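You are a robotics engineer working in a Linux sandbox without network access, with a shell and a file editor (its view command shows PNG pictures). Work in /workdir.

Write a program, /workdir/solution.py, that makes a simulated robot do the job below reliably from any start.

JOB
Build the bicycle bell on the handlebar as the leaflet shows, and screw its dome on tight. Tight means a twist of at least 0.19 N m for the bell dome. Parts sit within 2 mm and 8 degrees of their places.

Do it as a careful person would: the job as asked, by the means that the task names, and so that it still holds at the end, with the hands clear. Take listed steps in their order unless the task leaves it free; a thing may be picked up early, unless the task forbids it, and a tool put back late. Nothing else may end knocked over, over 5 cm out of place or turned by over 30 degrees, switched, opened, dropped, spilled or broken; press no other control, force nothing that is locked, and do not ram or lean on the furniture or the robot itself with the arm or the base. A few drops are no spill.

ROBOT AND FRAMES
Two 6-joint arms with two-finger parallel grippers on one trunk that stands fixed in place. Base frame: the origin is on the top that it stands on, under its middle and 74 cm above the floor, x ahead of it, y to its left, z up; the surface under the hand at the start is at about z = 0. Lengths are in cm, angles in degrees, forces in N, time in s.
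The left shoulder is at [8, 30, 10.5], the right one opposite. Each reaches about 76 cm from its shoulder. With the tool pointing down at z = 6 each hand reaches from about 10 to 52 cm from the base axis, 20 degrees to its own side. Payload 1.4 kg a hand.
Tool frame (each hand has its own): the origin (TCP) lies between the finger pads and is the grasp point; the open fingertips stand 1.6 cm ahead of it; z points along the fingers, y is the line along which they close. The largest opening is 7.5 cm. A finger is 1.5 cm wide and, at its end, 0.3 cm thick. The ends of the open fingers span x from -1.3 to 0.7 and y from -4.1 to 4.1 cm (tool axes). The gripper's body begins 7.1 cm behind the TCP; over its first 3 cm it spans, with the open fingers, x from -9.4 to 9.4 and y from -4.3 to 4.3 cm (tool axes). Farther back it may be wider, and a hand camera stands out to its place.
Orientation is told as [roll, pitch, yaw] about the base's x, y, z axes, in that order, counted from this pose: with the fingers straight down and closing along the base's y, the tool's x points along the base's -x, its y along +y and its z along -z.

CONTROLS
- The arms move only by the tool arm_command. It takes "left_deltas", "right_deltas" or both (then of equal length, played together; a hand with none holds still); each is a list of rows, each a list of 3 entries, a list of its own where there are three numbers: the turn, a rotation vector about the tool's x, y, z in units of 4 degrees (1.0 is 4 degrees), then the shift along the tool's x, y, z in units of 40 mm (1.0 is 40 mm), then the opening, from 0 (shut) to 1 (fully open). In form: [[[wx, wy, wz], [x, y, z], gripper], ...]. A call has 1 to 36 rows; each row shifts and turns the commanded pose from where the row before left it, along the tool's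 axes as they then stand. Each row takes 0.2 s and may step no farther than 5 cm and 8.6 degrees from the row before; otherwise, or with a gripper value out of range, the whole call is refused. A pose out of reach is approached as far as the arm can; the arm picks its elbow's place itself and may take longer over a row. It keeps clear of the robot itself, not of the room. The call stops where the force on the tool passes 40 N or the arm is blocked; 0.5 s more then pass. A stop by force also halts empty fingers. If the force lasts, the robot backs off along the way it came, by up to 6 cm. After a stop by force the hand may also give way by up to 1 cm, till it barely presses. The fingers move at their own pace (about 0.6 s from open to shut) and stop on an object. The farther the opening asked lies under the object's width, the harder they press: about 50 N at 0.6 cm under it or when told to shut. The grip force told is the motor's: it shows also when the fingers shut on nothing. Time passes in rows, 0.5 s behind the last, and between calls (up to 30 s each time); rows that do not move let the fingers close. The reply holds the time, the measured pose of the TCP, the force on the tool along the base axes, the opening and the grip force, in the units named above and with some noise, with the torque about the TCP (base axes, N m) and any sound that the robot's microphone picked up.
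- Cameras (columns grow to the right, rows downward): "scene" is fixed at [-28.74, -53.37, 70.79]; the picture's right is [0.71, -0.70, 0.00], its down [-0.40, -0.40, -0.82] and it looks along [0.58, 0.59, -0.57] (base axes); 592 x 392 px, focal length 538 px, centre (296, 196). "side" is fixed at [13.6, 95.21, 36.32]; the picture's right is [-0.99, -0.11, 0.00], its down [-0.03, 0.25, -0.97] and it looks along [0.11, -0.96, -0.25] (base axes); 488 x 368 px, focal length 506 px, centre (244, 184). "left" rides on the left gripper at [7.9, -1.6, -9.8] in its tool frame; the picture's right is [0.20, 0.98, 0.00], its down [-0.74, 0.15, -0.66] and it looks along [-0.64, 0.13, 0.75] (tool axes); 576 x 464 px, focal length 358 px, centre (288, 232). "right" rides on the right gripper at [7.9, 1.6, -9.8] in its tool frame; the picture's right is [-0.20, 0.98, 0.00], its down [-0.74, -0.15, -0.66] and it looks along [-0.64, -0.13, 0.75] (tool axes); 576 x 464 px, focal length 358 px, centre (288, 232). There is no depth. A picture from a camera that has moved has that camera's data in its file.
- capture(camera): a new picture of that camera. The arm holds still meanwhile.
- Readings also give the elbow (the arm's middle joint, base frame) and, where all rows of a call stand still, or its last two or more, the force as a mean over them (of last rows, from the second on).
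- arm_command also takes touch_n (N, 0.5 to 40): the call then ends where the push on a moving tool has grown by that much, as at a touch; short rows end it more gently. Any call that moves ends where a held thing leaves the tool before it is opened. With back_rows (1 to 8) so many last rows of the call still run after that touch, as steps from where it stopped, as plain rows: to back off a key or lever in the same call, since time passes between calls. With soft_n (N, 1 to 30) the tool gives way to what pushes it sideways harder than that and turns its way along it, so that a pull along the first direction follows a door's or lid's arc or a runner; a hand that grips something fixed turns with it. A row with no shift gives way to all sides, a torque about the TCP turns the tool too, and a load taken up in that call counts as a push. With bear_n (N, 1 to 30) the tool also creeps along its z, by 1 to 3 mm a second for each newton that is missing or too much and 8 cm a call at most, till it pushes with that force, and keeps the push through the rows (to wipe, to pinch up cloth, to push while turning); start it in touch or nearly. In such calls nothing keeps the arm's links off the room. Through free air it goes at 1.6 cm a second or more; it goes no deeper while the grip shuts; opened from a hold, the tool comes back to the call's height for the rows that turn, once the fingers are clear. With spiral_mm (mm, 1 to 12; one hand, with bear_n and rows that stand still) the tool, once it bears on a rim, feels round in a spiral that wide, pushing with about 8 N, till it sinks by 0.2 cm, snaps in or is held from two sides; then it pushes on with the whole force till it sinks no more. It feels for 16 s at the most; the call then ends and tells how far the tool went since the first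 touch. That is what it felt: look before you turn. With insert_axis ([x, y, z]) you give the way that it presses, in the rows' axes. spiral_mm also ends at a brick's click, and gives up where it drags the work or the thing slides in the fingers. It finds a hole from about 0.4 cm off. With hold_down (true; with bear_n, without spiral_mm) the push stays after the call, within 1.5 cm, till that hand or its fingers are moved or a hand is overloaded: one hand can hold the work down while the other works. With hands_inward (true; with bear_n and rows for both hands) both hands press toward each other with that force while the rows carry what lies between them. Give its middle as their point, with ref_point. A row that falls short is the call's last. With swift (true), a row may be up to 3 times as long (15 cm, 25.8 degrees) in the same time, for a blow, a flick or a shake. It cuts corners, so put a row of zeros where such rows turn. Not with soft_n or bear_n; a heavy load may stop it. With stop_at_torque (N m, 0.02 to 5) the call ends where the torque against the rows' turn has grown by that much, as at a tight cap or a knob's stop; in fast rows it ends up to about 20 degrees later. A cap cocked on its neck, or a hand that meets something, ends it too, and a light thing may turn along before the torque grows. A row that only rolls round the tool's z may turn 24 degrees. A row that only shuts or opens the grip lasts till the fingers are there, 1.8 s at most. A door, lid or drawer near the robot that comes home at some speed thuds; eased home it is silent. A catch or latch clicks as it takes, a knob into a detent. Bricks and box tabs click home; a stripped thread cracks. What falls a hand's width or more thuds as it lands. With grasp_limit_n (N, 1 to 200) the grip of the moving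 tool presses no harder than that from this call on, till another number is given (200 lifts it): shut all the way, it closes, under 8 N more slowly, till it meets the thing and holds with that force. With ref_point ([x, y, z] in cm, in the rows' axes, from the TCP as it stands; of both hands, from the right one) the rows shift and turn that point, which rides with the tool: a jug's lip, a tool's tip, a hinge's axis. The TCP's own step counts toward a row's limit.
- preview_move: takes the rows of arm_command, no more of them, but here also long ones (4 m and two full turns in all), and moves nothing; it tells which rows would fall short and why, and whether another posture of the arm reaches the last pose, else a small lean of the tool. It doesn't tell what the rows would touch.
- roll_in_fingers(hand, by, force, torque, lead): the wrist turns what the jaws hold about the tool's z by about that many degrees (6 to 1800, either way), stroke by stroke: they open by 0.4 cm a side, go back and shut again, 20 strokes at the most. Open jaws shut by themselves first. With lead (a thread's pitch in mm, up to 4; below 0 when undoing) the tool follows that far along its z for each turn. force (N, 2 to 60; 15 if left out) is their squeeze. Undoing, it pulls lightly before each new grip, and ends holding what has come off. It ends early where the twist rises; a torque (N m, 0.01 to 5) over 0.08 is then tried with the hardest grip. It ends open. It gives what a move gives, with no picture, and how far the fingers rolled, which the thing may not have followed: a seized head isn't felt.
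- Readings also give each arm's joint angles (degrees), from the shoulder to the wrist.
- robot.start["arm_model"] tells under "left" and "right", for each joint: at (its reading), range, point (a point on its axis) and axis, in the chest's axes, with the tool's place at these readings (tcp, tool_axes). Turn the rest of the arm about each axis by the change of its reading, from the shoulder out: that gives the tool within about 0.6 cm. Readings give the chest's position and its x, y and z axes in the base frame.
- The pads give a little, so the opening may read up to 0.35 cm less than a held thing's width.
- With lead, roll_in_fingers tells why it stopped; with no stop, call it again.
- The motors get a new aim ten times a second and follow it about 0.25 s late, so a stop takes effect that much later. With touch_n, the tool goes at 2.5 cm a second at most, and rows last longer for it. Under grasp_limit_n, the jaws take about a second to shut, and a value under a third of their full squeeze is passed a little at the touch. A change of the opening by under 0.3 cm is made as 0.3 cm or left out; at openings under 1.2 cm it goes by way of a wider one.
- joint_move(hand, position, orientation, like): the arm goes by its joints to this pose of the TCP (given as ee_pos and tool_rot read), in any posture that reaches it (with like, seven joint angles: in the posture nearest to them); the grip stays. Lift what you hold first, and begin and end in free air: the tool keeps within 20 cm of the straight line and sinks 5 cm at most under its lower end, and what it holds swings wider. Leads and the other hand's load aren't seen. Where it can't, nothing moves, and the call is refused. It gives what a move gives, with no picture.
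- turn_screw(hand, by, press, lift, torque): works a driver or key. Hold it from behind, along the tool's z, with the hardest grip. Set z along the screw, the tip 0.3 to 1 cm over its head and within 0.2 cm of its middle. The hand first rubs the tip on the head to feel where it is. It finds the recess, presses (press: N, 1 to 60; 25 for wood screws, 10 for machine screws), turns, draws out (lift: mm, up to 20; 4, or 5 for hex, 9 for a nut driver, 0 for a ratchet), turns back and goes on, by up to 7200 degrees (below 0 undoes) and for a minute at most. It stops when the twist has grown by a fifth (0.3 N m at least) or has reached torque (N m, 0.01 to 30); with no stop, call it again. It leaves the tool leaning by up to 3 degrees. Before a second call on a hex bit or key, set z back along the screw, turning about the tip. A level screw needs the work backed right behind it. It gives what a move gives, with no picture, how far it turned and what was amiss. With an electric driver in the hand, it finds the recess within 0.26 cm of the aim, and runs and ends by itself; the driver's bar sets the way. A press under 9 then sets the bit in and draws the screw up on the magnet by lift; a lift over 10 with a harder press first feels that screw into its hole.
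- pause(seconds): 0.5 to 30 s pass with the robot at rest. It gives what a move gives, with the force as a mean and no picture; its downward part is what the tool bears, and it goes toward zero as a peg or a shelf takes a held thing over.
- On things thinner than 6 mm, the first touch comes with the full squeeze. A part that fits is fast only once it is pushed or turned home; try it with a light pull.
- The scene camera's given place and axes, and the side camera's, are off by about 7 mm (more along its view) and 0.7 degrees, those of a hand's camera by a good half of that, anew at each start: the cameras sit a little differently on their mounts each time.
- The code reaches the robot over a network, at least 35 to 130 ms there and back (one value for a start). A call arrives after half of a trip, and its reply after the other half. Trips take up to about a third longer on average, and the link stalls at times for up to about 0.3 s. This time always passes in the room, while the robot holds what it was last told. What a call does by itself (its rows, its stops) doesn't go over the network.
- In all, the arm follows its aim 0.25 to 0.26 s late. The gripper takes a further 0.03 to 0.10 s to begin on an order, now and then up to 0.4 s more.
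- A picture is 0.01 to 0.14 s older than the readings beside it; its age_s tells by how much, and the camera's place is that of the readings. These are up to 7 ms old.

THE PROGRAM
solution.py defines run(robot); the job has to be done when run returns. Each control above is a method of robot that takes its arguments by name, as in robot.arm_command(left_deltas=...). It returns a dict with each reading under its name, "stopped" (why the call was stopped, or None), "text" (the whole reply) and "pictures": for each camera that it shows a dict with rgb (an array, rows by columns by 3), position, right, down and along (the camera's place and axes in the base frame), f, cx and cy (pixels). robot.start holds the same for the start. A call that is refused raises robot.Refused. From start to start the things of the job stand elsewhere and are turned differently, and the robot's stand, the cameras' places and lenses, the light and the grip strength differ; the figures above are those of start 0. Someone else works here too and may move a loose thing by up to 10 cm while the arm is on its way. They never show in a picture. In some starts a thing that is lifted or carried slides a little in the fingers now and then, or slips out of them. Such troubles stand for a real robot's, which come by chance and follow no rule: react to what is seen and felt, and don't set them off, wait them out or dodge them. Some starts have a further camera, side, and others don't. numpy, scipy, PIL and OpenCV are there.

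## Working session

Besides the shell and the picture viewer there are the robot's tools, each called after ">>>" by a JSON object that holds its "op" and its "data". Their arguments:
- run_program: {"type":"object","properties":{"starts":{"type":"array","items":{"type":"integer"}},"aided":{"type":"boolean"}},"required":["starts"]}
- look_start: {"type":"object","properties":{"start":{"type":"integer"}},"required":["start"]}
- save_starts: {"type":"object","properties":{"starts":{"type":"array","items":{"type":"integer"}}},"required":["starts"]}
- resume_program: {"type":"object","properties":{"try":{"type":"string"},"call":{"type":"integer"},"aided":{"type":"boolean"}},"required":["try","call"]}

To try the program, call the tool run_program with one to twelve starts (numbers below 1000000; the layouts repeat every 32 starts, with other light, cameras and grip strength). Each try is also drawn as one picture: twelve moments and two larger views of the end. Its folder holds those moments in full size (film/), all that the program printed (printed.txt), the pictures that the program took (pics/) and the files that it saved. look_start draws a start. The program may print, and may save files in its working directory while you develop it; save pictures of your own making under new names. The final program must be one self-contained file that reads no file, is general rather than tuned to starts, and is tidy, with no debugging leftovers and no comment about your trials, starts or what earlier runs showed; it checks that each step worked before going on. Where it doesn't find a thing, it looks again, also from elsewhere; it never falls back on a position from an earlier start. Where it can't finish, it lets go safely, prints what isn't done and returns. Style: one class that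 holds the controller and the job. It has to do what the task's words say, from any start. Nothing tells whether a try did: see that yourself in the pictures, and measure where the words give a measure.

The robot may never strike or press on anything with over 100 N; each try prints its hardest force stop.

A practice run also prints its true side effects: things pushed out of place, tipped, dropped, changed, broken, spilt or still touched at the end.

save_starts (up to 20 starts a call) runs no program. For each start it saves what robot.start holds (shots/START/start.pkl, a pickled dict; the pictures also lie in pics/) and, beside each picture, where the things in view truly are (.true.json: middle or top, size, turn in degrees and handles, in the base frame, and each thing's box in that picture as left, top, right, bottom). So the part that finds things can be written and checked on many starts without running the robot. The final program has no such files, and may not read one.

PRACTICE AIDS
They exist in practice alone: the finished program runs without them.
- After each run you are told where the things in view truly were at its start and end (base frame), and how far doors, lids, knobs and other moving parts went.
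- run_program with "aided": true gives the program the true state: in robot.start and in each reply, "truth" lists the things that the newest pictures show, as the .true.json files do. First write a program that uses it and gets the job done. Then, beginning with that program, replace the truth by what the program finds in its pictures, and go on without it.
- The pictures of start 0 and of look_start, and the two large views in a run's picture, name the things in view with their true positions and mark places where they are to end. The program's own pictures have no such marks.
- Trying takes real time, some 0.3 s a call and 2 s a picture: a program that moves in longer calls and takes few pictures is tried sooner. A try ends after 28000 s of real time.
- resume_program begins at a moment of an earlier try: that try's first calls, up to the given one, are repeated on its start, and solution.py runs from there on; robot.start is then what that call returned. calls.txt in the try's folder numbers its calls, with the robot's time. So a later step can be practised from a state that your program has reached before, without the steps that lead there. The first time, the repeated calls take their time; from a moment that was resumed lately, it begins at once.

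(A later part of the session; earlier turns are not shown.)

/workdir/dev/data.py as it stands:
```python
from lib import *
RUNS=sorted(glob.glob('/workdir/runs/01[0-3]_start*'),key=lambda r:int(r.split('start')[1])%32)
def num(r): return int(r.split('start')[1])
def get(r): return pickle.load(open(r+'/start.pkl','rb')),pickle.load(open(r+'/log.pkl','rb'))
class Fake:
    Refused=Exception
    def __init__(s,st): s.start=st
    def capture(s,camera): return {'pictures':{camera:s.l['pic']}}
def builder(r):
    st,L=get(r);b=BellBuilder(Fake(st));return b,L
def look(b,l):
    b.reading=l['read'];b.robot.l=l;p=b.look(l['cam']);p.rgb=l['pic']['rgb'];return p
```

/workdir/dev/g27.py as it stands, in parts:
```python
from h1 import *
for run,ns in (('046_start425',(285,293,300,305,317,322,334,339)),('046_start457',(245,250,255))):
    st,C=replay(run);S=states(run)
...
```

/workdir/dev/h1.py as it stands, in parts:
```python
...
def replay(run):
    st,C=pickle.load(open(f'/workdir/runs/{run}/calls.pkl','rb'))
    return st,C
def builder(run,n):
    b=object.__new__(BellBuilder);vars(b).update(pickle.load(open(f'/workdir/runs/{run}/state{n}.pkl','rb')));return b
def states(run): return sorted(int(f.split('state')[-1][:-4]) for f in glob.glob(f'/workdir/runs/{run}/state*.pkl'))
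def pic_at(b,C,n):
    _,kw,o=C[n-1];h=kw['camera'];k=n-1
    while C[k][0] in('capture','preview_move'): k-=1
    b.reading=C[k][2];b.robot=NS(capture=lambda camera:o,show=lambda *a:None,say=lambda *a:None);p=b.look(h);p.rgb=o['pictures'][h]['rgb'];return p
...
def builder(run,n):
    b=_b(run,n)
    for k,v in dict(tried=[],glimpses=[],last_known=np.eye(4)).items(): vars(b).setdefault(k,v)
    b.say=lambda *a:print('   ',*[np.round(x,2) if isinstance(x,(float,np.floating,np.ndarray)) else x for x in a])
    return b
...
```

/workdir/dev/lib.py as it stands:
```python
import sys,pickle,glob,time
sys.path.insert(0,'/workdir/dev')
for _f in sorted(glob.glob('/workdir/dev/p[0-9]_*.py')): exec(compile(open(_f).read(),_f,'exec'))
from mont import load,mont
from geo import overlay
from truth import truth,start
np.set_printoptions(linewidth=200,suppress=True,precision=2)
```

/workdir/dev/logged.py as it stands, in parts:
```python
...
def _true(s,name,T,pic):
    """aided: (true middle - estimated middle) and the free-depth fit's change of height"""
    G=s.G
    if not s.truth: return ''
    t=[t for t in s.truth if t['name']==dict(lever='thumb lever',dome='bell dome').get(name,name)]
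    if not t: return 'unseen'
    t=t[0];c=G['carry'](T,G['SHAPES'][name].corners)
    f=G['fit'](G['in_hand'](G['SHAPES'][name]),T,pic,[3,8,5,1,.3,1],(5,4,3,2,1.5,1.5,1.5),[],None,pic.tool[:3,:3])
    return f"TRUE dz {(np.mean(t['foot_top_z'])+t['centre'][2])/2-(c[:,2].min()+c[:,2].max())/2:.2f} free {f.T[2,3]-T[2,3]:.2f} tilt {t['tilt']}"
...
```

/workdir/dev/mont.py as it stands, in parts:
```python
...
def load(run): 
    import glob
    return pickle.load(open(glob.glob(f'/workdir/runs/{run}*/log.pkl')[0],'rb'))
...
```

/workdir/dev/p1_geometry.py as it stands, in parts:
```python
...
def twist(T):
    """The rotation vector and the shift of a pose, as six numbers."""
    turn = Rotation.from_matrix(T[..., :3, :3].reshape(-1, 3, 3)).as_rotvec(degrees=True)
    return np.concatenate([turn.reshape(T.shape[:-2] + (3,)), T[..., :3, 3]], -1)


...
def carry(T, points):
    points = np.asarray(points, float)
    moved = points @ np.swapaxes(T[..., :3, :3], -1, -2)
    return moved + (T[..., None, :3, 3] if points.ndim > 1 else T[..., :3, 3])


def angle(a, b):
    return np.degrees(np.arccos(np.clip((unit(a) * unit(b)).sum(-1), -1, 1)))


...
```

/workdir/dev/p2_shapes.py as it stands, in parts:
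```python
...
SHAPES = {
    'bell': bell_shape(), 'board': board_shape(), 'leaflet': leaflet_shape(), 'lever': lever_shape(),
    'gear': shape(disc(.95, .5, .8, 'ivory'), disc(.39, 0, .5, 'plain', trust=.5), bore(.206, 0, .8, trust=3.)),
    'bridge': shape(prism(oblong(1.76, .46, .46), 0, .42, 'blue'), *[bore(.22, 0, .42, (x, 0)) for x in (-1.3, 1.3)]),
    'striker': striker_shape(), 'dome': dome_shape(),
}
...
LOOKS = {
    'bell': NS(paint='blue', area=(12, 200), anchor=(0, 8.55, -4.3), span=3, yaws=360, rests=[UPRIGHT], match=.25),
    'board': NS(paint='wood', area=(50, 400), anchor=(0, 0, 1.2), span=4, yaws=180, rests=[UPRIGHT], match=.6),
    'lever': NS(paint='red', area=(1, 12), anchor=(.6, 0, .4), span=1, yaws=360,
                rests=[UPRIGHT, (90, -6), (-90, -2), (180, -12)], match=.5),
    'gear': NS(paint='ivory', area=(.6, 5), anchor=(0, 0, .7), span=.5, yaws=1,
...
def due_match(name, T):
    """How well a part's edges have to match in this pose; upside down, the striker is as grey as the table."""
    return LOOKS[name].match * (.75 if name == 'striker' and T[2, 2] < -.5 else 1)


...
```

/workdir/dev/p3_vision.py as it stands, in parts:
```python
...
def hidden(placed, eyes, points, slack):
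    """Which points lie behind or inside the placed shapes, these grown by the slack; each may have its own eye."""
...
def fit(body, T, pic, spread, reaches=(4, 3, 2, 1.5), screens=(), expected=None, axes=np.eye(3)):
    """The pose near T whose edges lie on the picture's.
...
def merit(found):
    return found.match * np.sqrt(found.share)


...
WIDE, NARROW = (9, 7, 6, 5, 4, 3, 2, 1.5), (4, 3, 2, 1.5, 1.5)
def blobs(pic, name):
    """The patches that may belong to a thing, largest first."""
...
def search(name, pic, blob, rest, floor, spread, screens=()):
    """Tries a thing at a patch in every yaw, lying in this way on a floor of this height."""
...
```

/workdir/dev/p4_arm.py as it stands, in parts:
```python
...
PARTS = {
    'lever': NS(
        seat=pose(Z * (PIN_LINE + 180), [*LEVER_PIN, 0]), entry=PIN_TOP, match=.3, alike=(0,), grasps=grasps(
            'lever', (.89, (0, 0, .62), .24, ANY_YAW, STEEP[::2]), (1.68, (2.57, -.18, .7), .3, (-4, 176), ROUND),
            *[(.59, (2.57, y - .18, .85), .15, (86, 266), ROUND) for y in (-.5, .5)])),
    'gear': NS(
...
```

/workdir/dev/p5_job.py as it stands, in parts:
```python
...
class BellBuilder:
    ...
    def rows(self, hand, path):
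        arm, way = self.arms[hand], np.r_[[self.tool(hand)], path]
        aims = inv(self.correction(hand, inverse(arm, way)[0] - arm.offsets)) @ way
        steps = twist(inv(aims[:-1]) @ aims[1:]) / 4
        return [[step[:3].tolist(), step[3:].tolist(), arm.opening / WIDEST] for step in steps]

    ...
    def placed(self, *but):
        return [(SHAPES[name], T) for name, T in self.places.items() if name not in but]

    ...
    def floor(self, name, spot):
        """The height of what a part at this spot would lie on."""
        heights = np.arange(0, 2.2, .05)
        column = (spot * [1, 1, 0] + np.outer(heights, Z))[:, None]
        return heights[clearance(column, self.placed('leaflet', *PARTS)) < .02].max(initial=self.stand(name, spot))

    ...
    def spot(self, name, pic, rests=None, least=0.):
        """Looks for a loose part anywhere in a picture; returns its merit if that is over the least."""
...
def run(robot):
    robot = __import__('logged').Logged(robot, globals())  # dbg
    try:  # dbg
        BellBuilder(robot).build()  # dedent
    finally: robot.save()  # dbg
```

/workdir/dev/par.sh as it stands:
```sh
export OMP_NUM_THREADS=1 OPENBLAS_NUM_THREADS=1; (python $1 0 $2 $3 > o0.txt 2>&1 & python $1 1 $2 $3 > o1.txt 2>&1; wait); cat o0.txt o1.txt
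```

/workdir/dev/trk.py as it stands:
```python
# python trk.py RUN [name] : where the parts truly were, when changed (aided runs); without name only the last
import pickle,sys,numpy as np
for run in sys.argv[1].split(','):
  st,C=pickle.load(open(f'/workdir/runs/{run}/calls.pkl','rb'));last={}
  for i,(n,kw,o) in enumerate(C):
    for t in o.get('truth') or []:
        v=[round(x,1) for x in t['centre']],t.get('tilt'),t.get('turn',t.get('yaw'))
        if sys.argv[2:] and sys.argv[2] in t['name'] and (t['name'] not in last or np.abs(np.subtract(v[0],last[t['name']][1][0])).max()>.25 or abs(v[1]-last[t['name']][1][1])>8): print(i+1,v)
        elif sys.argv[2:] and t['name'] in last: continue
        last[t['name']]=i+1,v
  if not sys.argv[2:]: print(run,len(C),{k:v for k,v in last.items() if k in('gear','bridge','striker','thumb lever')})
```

View /tmp/a.png

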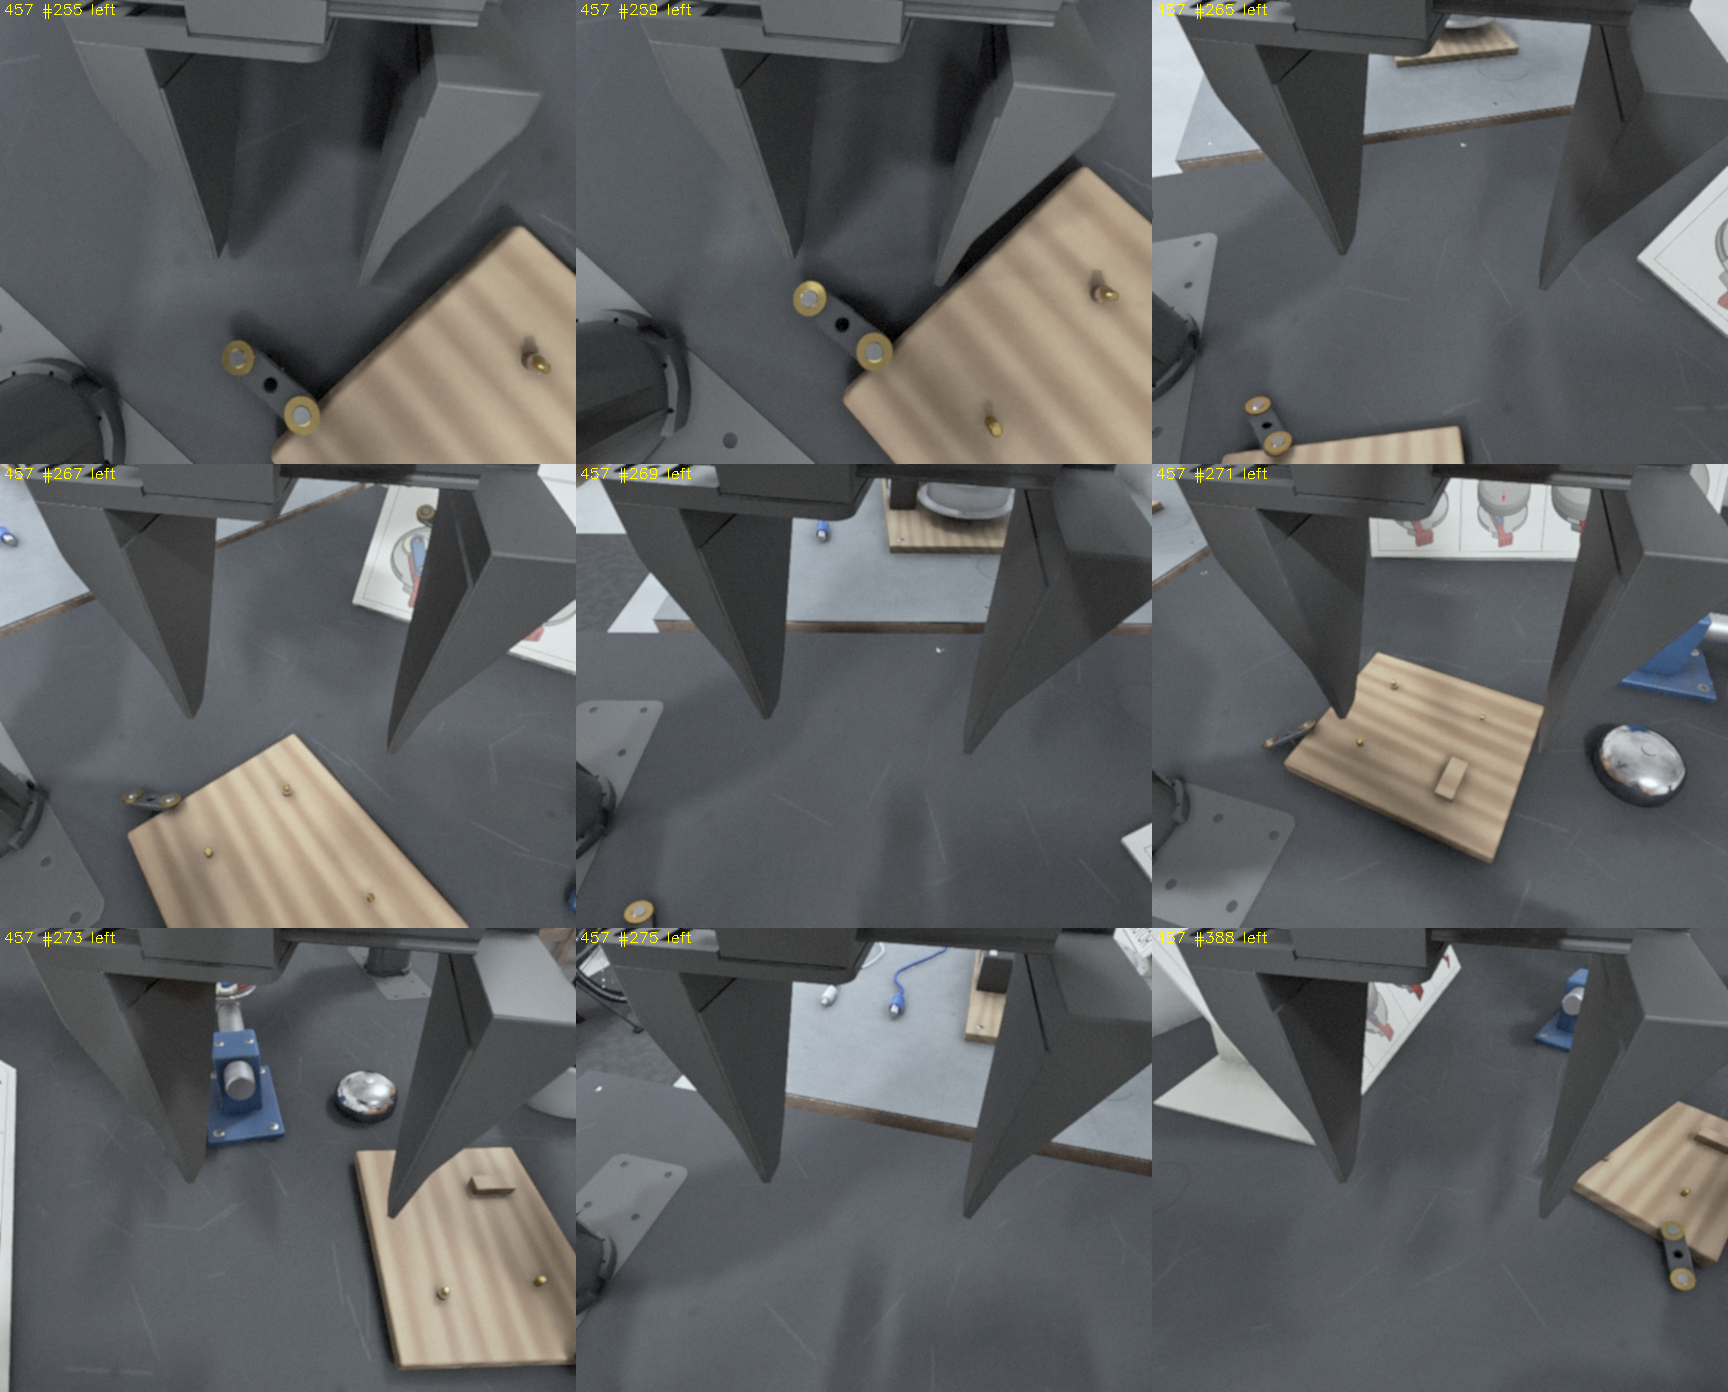

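```bash
cd /workdir/dev; cat > g28.py <<'E'
from h1 import *
import sys
def trial(run,ns,name):
    st,C=replay(run);S=states(run)
    for n in ns:
        while C[n-1][0]!='capture': n+=1
        b=builder(run,[s for s in S if s<=n][-1]);b.glimpses=[]
        for a in b.arms.values(): a.drift=np.eye(4)
        b.places.pop(name,None);pic=pic_at(b,C,n);b.say=lambda *a:None
        others=b.placed(name,'board');out=[]
        for blob in blobs(pic,name)[:6]:
            if hidden([(b.fixtures,np.eye(4)),*others],pic.T[:3,3],blob.spot[None]+Z*.3,.25)[0]: out.append(('hid',blob.spot[:2].round()));continue
            finds=[search(name,pic,blob,rest,b.floor(name,blob.spot),[4,4,15,2,2,.4],others) for rest in LOOKS[name].rests]
            t=time.time()
            loose=[fit(SHAPES[name],f.T,pic,[20,20,20,2,2,.6],WIDE,others) for f in finds]
            l=max(loose,key=merit)
            out.append((blob.spot[:2].round(),round(max(map(merit,finds)),2),round(merit(l),2),twist(l.T).round() if merit(l)>.35 else ''))
        print(run[-3:],n,*out)
trial('046_start457',(265,267,271,388),'striker')
trial('046_start425',(300,305),'striker')
E
./py g28.py | sed 's/np.float64//g; s/array//g' | cut -c1-330; python trk.py 046_start457 striker | head -4; python trk.py 044_start116 lever | tail -3; cat t11.py
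```

```text
457 265 ('hid', ([24., 49.])) (([15., 23.]), (0.35), (0.39), ([ -0.,  32., 109.,  15.,  21.,   1.])) (([14., 25.]), (0.31), (0.65), ([ -4.,  40., 114.,  14.,  23.,   1.])) ('hid', ([43., 50.])) ('hid', ([37., 49.])) (([12., 23.]), (0.24), (0.29), '')
457 267 (([15., 23.]), (0.16), (0.18), '') (([13., 25.]), (0.16), (0.21), '') (([24., 21.]), (0.09), (0.07), '') (([12., 23.]), (0.12), (0.18), '') (([22.,  7.]), (0.08), (0.08), '') (([15., 19.]), (0.07), (0.08), '')
457 271 (([12., 23.]), (0.15), (0.19), '') (([13., 25.]), (0.19), (0.29), '') (([15., 23.]), (0.15), (0.29), '') (([24., 21.]), (0.13), (0.14), '') (([10.,  8.]), (0.11), (0.11), '') ('hid', ([19.,  2.]))
457 388 (([13., 26.]), (0.58), (0.72), ([ 13.,  38., 111.,  14.,  25.,   1.])) (([15., 23.]), (0.62), (0.72), ([-34.,  12., -64.,  14.,  25.,   1.])) (([12., 24.]), (0.27), (0.28), '') (([15., 18.]), (0.22), (0.24), '') (([21., 23.]), (0.14), (0.2), '')
425 300 (([15., 20.]), (0.15), (0.19), '') (([21., 20.]), (0.11), (0.11), '') (([20., 11.]), (0.05), (0.05), '') (([13., 24.]), (0.45), (0.45), ([-23.,  31.,  83.,  14.,  23.,   0.]))
425 305 (([14., 23.]), (0.43), (0.44), ([-5., 15., 31., 12., 22.,  1.])) (([14., 26.]), (0.56), (0.69), ([-3., 10., 93., 14., 25.,  0.])) (([24., 21.]), (0.05), (0.03), '')
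1 ([14.4, 24.2, 0.8], 8, -88.0)
260 ([14.2, 23.2, 0.8], 35, -59.0)
442 ([13.8, 23.1, 0.9], 29, -58.0)
443 ([15.1, 23.1, 3.7], 29, -58.0)
51 ([32.0, -3.8, 18.6], 12, -115.0)
52 ([31.4, -3.2, 12.6], 1, -98.0)
53 ([5.5, -1.0, 2.3], 90, -70.0)
from data import *
A=[x for f in glob.glob('cal/spot*.pkl') for x in pickle.load(open(f,'rb'))]
for n in ('striker','dome'):
    B=[x for x in A if x[2]==n and np.isfinite(x[8]).all()]
    good=[x for x in B if norm(x[8])<2.2];bad=[x for x in B if norm(x[8])>=2.2]
    print('==',n,len(good),len(bad))
    print(' false top',[(x[0],x[1],round(x[6],2),round(x[7],1),int(x[4]),round(norm(x[8]),0)) for x in sorted(bad,key=lambda x:-x[6]*x[7])[:8]])
    best={}
    for x in good:
        if x[0] not in best or x[6]*x[7]>best[x[0]][6]*best[x[0]][7]: best[x[0]]=x
    print(' best',' '.join(f"{k}:{x[6]*x[7]:.2f}"+('' if x[5]==UPRIGHT else str(x[5][0]).join('()')) for k,x in sorted(best.items(),key=lambda k:k[0]%32)))
    print(' missing',[num(r) for r in RUNS if num(r) not in best and n in truth(num(r))])
    E=np.array([x[8] for x in best.values()]);print(' err',E.mean(0),E.std(0))
```

```bash
cd /workdir/dev; cat > g29.py <<'E'
from h1 import *
import sys
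k=int(sys.argv[1]);runs=sorted(r.split('/')[-1] for r in glob.glob('/workdir/runs/046_*'))[k::2];rows=[]
NAMES=dict(lever='thumb lever',dome='bell dome')
for run in runs:
    st,C=replay(run);S=states(run);b=builder(run,S[0])
    for a in b.arms.values(): a.drift=np.eye(4)
    for n in [n for n in range(1,S[0]+1) if C[n-1][0]=='capture']:
        pic=pic_at(b,C,n);b.say=lambda *a:None;tr={t['name']:t for t in C[n-1][2]['truth']}
        for name in PARTS:
            others=b.placed(*PARTS,'board');t=tr.get(NAMES.get(name,name))
            for blob in blobs(pic,name)[:6]:
                if hidden([(b.fixtures,np.eye(4)),*others],pic.T[:3,3],blob.spot[None]+Z*.3,.25)[0]: continue
                finds=[search(name,pic,blob,rest,b.floor(name,blob.spot),[4,4,15,2,2,.4],others) for rest in LOOKS[name].rests]
                f=max(finds,key=merit);l=max((fit(SHAPES[name],f.T,pic,[20,20,20,2,2,.6],WIDE,others) for f in finds),key=merit)
                c=carry(l.T,SHAPES[name].corners).mean(0)
                rows.append((run,n,name,merit(f),merit(l),norm(c[:2]-t['centre'][:2]) if t else 99,angle(f.T[:3,2],Z),angle(l.T[:3,2],Z),t and t['tilt'],due_match(name,f.T),due_match(name,l.T)))
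pickle.dump(rows,open(f'lean{k}.pkl','wb'))
E
time sh par.sh g29.py; cat > g30.py <<'E'
import pickle,numpy as np
R=[r for k in (0,1) for r in pickle.load(open(f'lean{k}.pkl','rb'))]
for n in ('lever','gear','bridge','striker','dome'):
    A=[r for r in R if r[2]==n];good=[r for r in A if r[5]<3];bad=[r for r in A if r[5]>=3]
    print(n,len(good),len(bad),'false top std',np.sort([r[3]/r[9] for r in bad])[-4:].round(2),'lean',np.sort([r[4]/r[10] for r in bad])[-6:].round(2))
    g=[r for r in good if r[4]*.8>max(r[3],r[10])]
    print('   lean wins',[(r[0][-3:],r[1],round(r[3],2),round(r[4],2),int(r[6]),int(r[7]),r[8]) for r in g])
E
python g30.py | sed 's/np.float64//g'
```

```text
lever 66 2 false top std [0.43 0.58] lean [0.51 0.57]
   lean wins []
gear 37 122 false top std [1.14 1.18 1.19 1.2 ] lean [1.01 1.04 1.07 1.08 1.17 1.19]
   lean wins []
bridge 61 26 false top std [0.68 0.69 0.71 0.77] lean [0.61 0.64 0.65 0.71 0.75 0.87]
   lean wins []
striker 93 326 false top std [1.05 1.06 1.08 1.18] lean [1.01 1.01 1.05 1.06 1.08 1.15]
   lean wins []
dome 58 94 false top std [0.58 0.64 0.65 0.69] lean [0.59 0.6  0.63 0.65 0.75 0.86]
   lean wins []
real	3m55.177s
user	7m35.773s
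sys	0m0.830s
```

```bash
cd /workdir; ls dev | head -100; wc -l dev/p?_*.py; df -h /workdir | tail -1
```

```text
L.sh
__pycache__
a1.pkl
a1.py
a2.py
a3.py
b1.py
bak029
bak032
bak033
bak034
bak036
bak037
bak040
bak041
bak044
base.pkl
base.py
base2.pkl
big0.pkl
big1.pkl
build.py
cal
calls.py
crops.py
d1.py
data.py
e40.py
e41.py
e42.py
e_dome.py
e_dome2.py
e_drop.py
e_meet.py
e_prev.py
e_prev2.py
e_res.py
e_survey.py
e_touch.py
ed.py
ed35.py
ed36.py
ed37.py
ed38.py
ed39.py
ed40.py
ed41.py
ed42.py
ed43.py
ed44.py
ed45.py
ed46.py
ed47.py
ed48.py
ed49.py
ed50.py
ed51.py
ed52.py
ed53.py
ed54.py
f1.py
f2.py
f3.py
final_042.py
fitshapes.py
full.py
g1.py
g10.py
g11.py
g12.py
g13.py
g14.py
g15.py
g16.py
g17.py
g18.py
g19.py
g2.py
g20.py
g21.py
g22.py
g23.py
g24.py
g25.py
g26.py
g27.py
g28.py
g29.py
g3.py
g30.py
g4.py
g5.py
g6.py
g7.py
g8.py
g9.py
geo.py
h1.py
h2.py
kin.py
   139 dev/p1_geometry.py
   127 dev/p2_shapes.py
   251 dev/p3_vision.py
   201 dev/p4_arm.py
  1287 dev/p5_job.py
  2005 total
/dev/vda        252G   35G   48G  42% /
```

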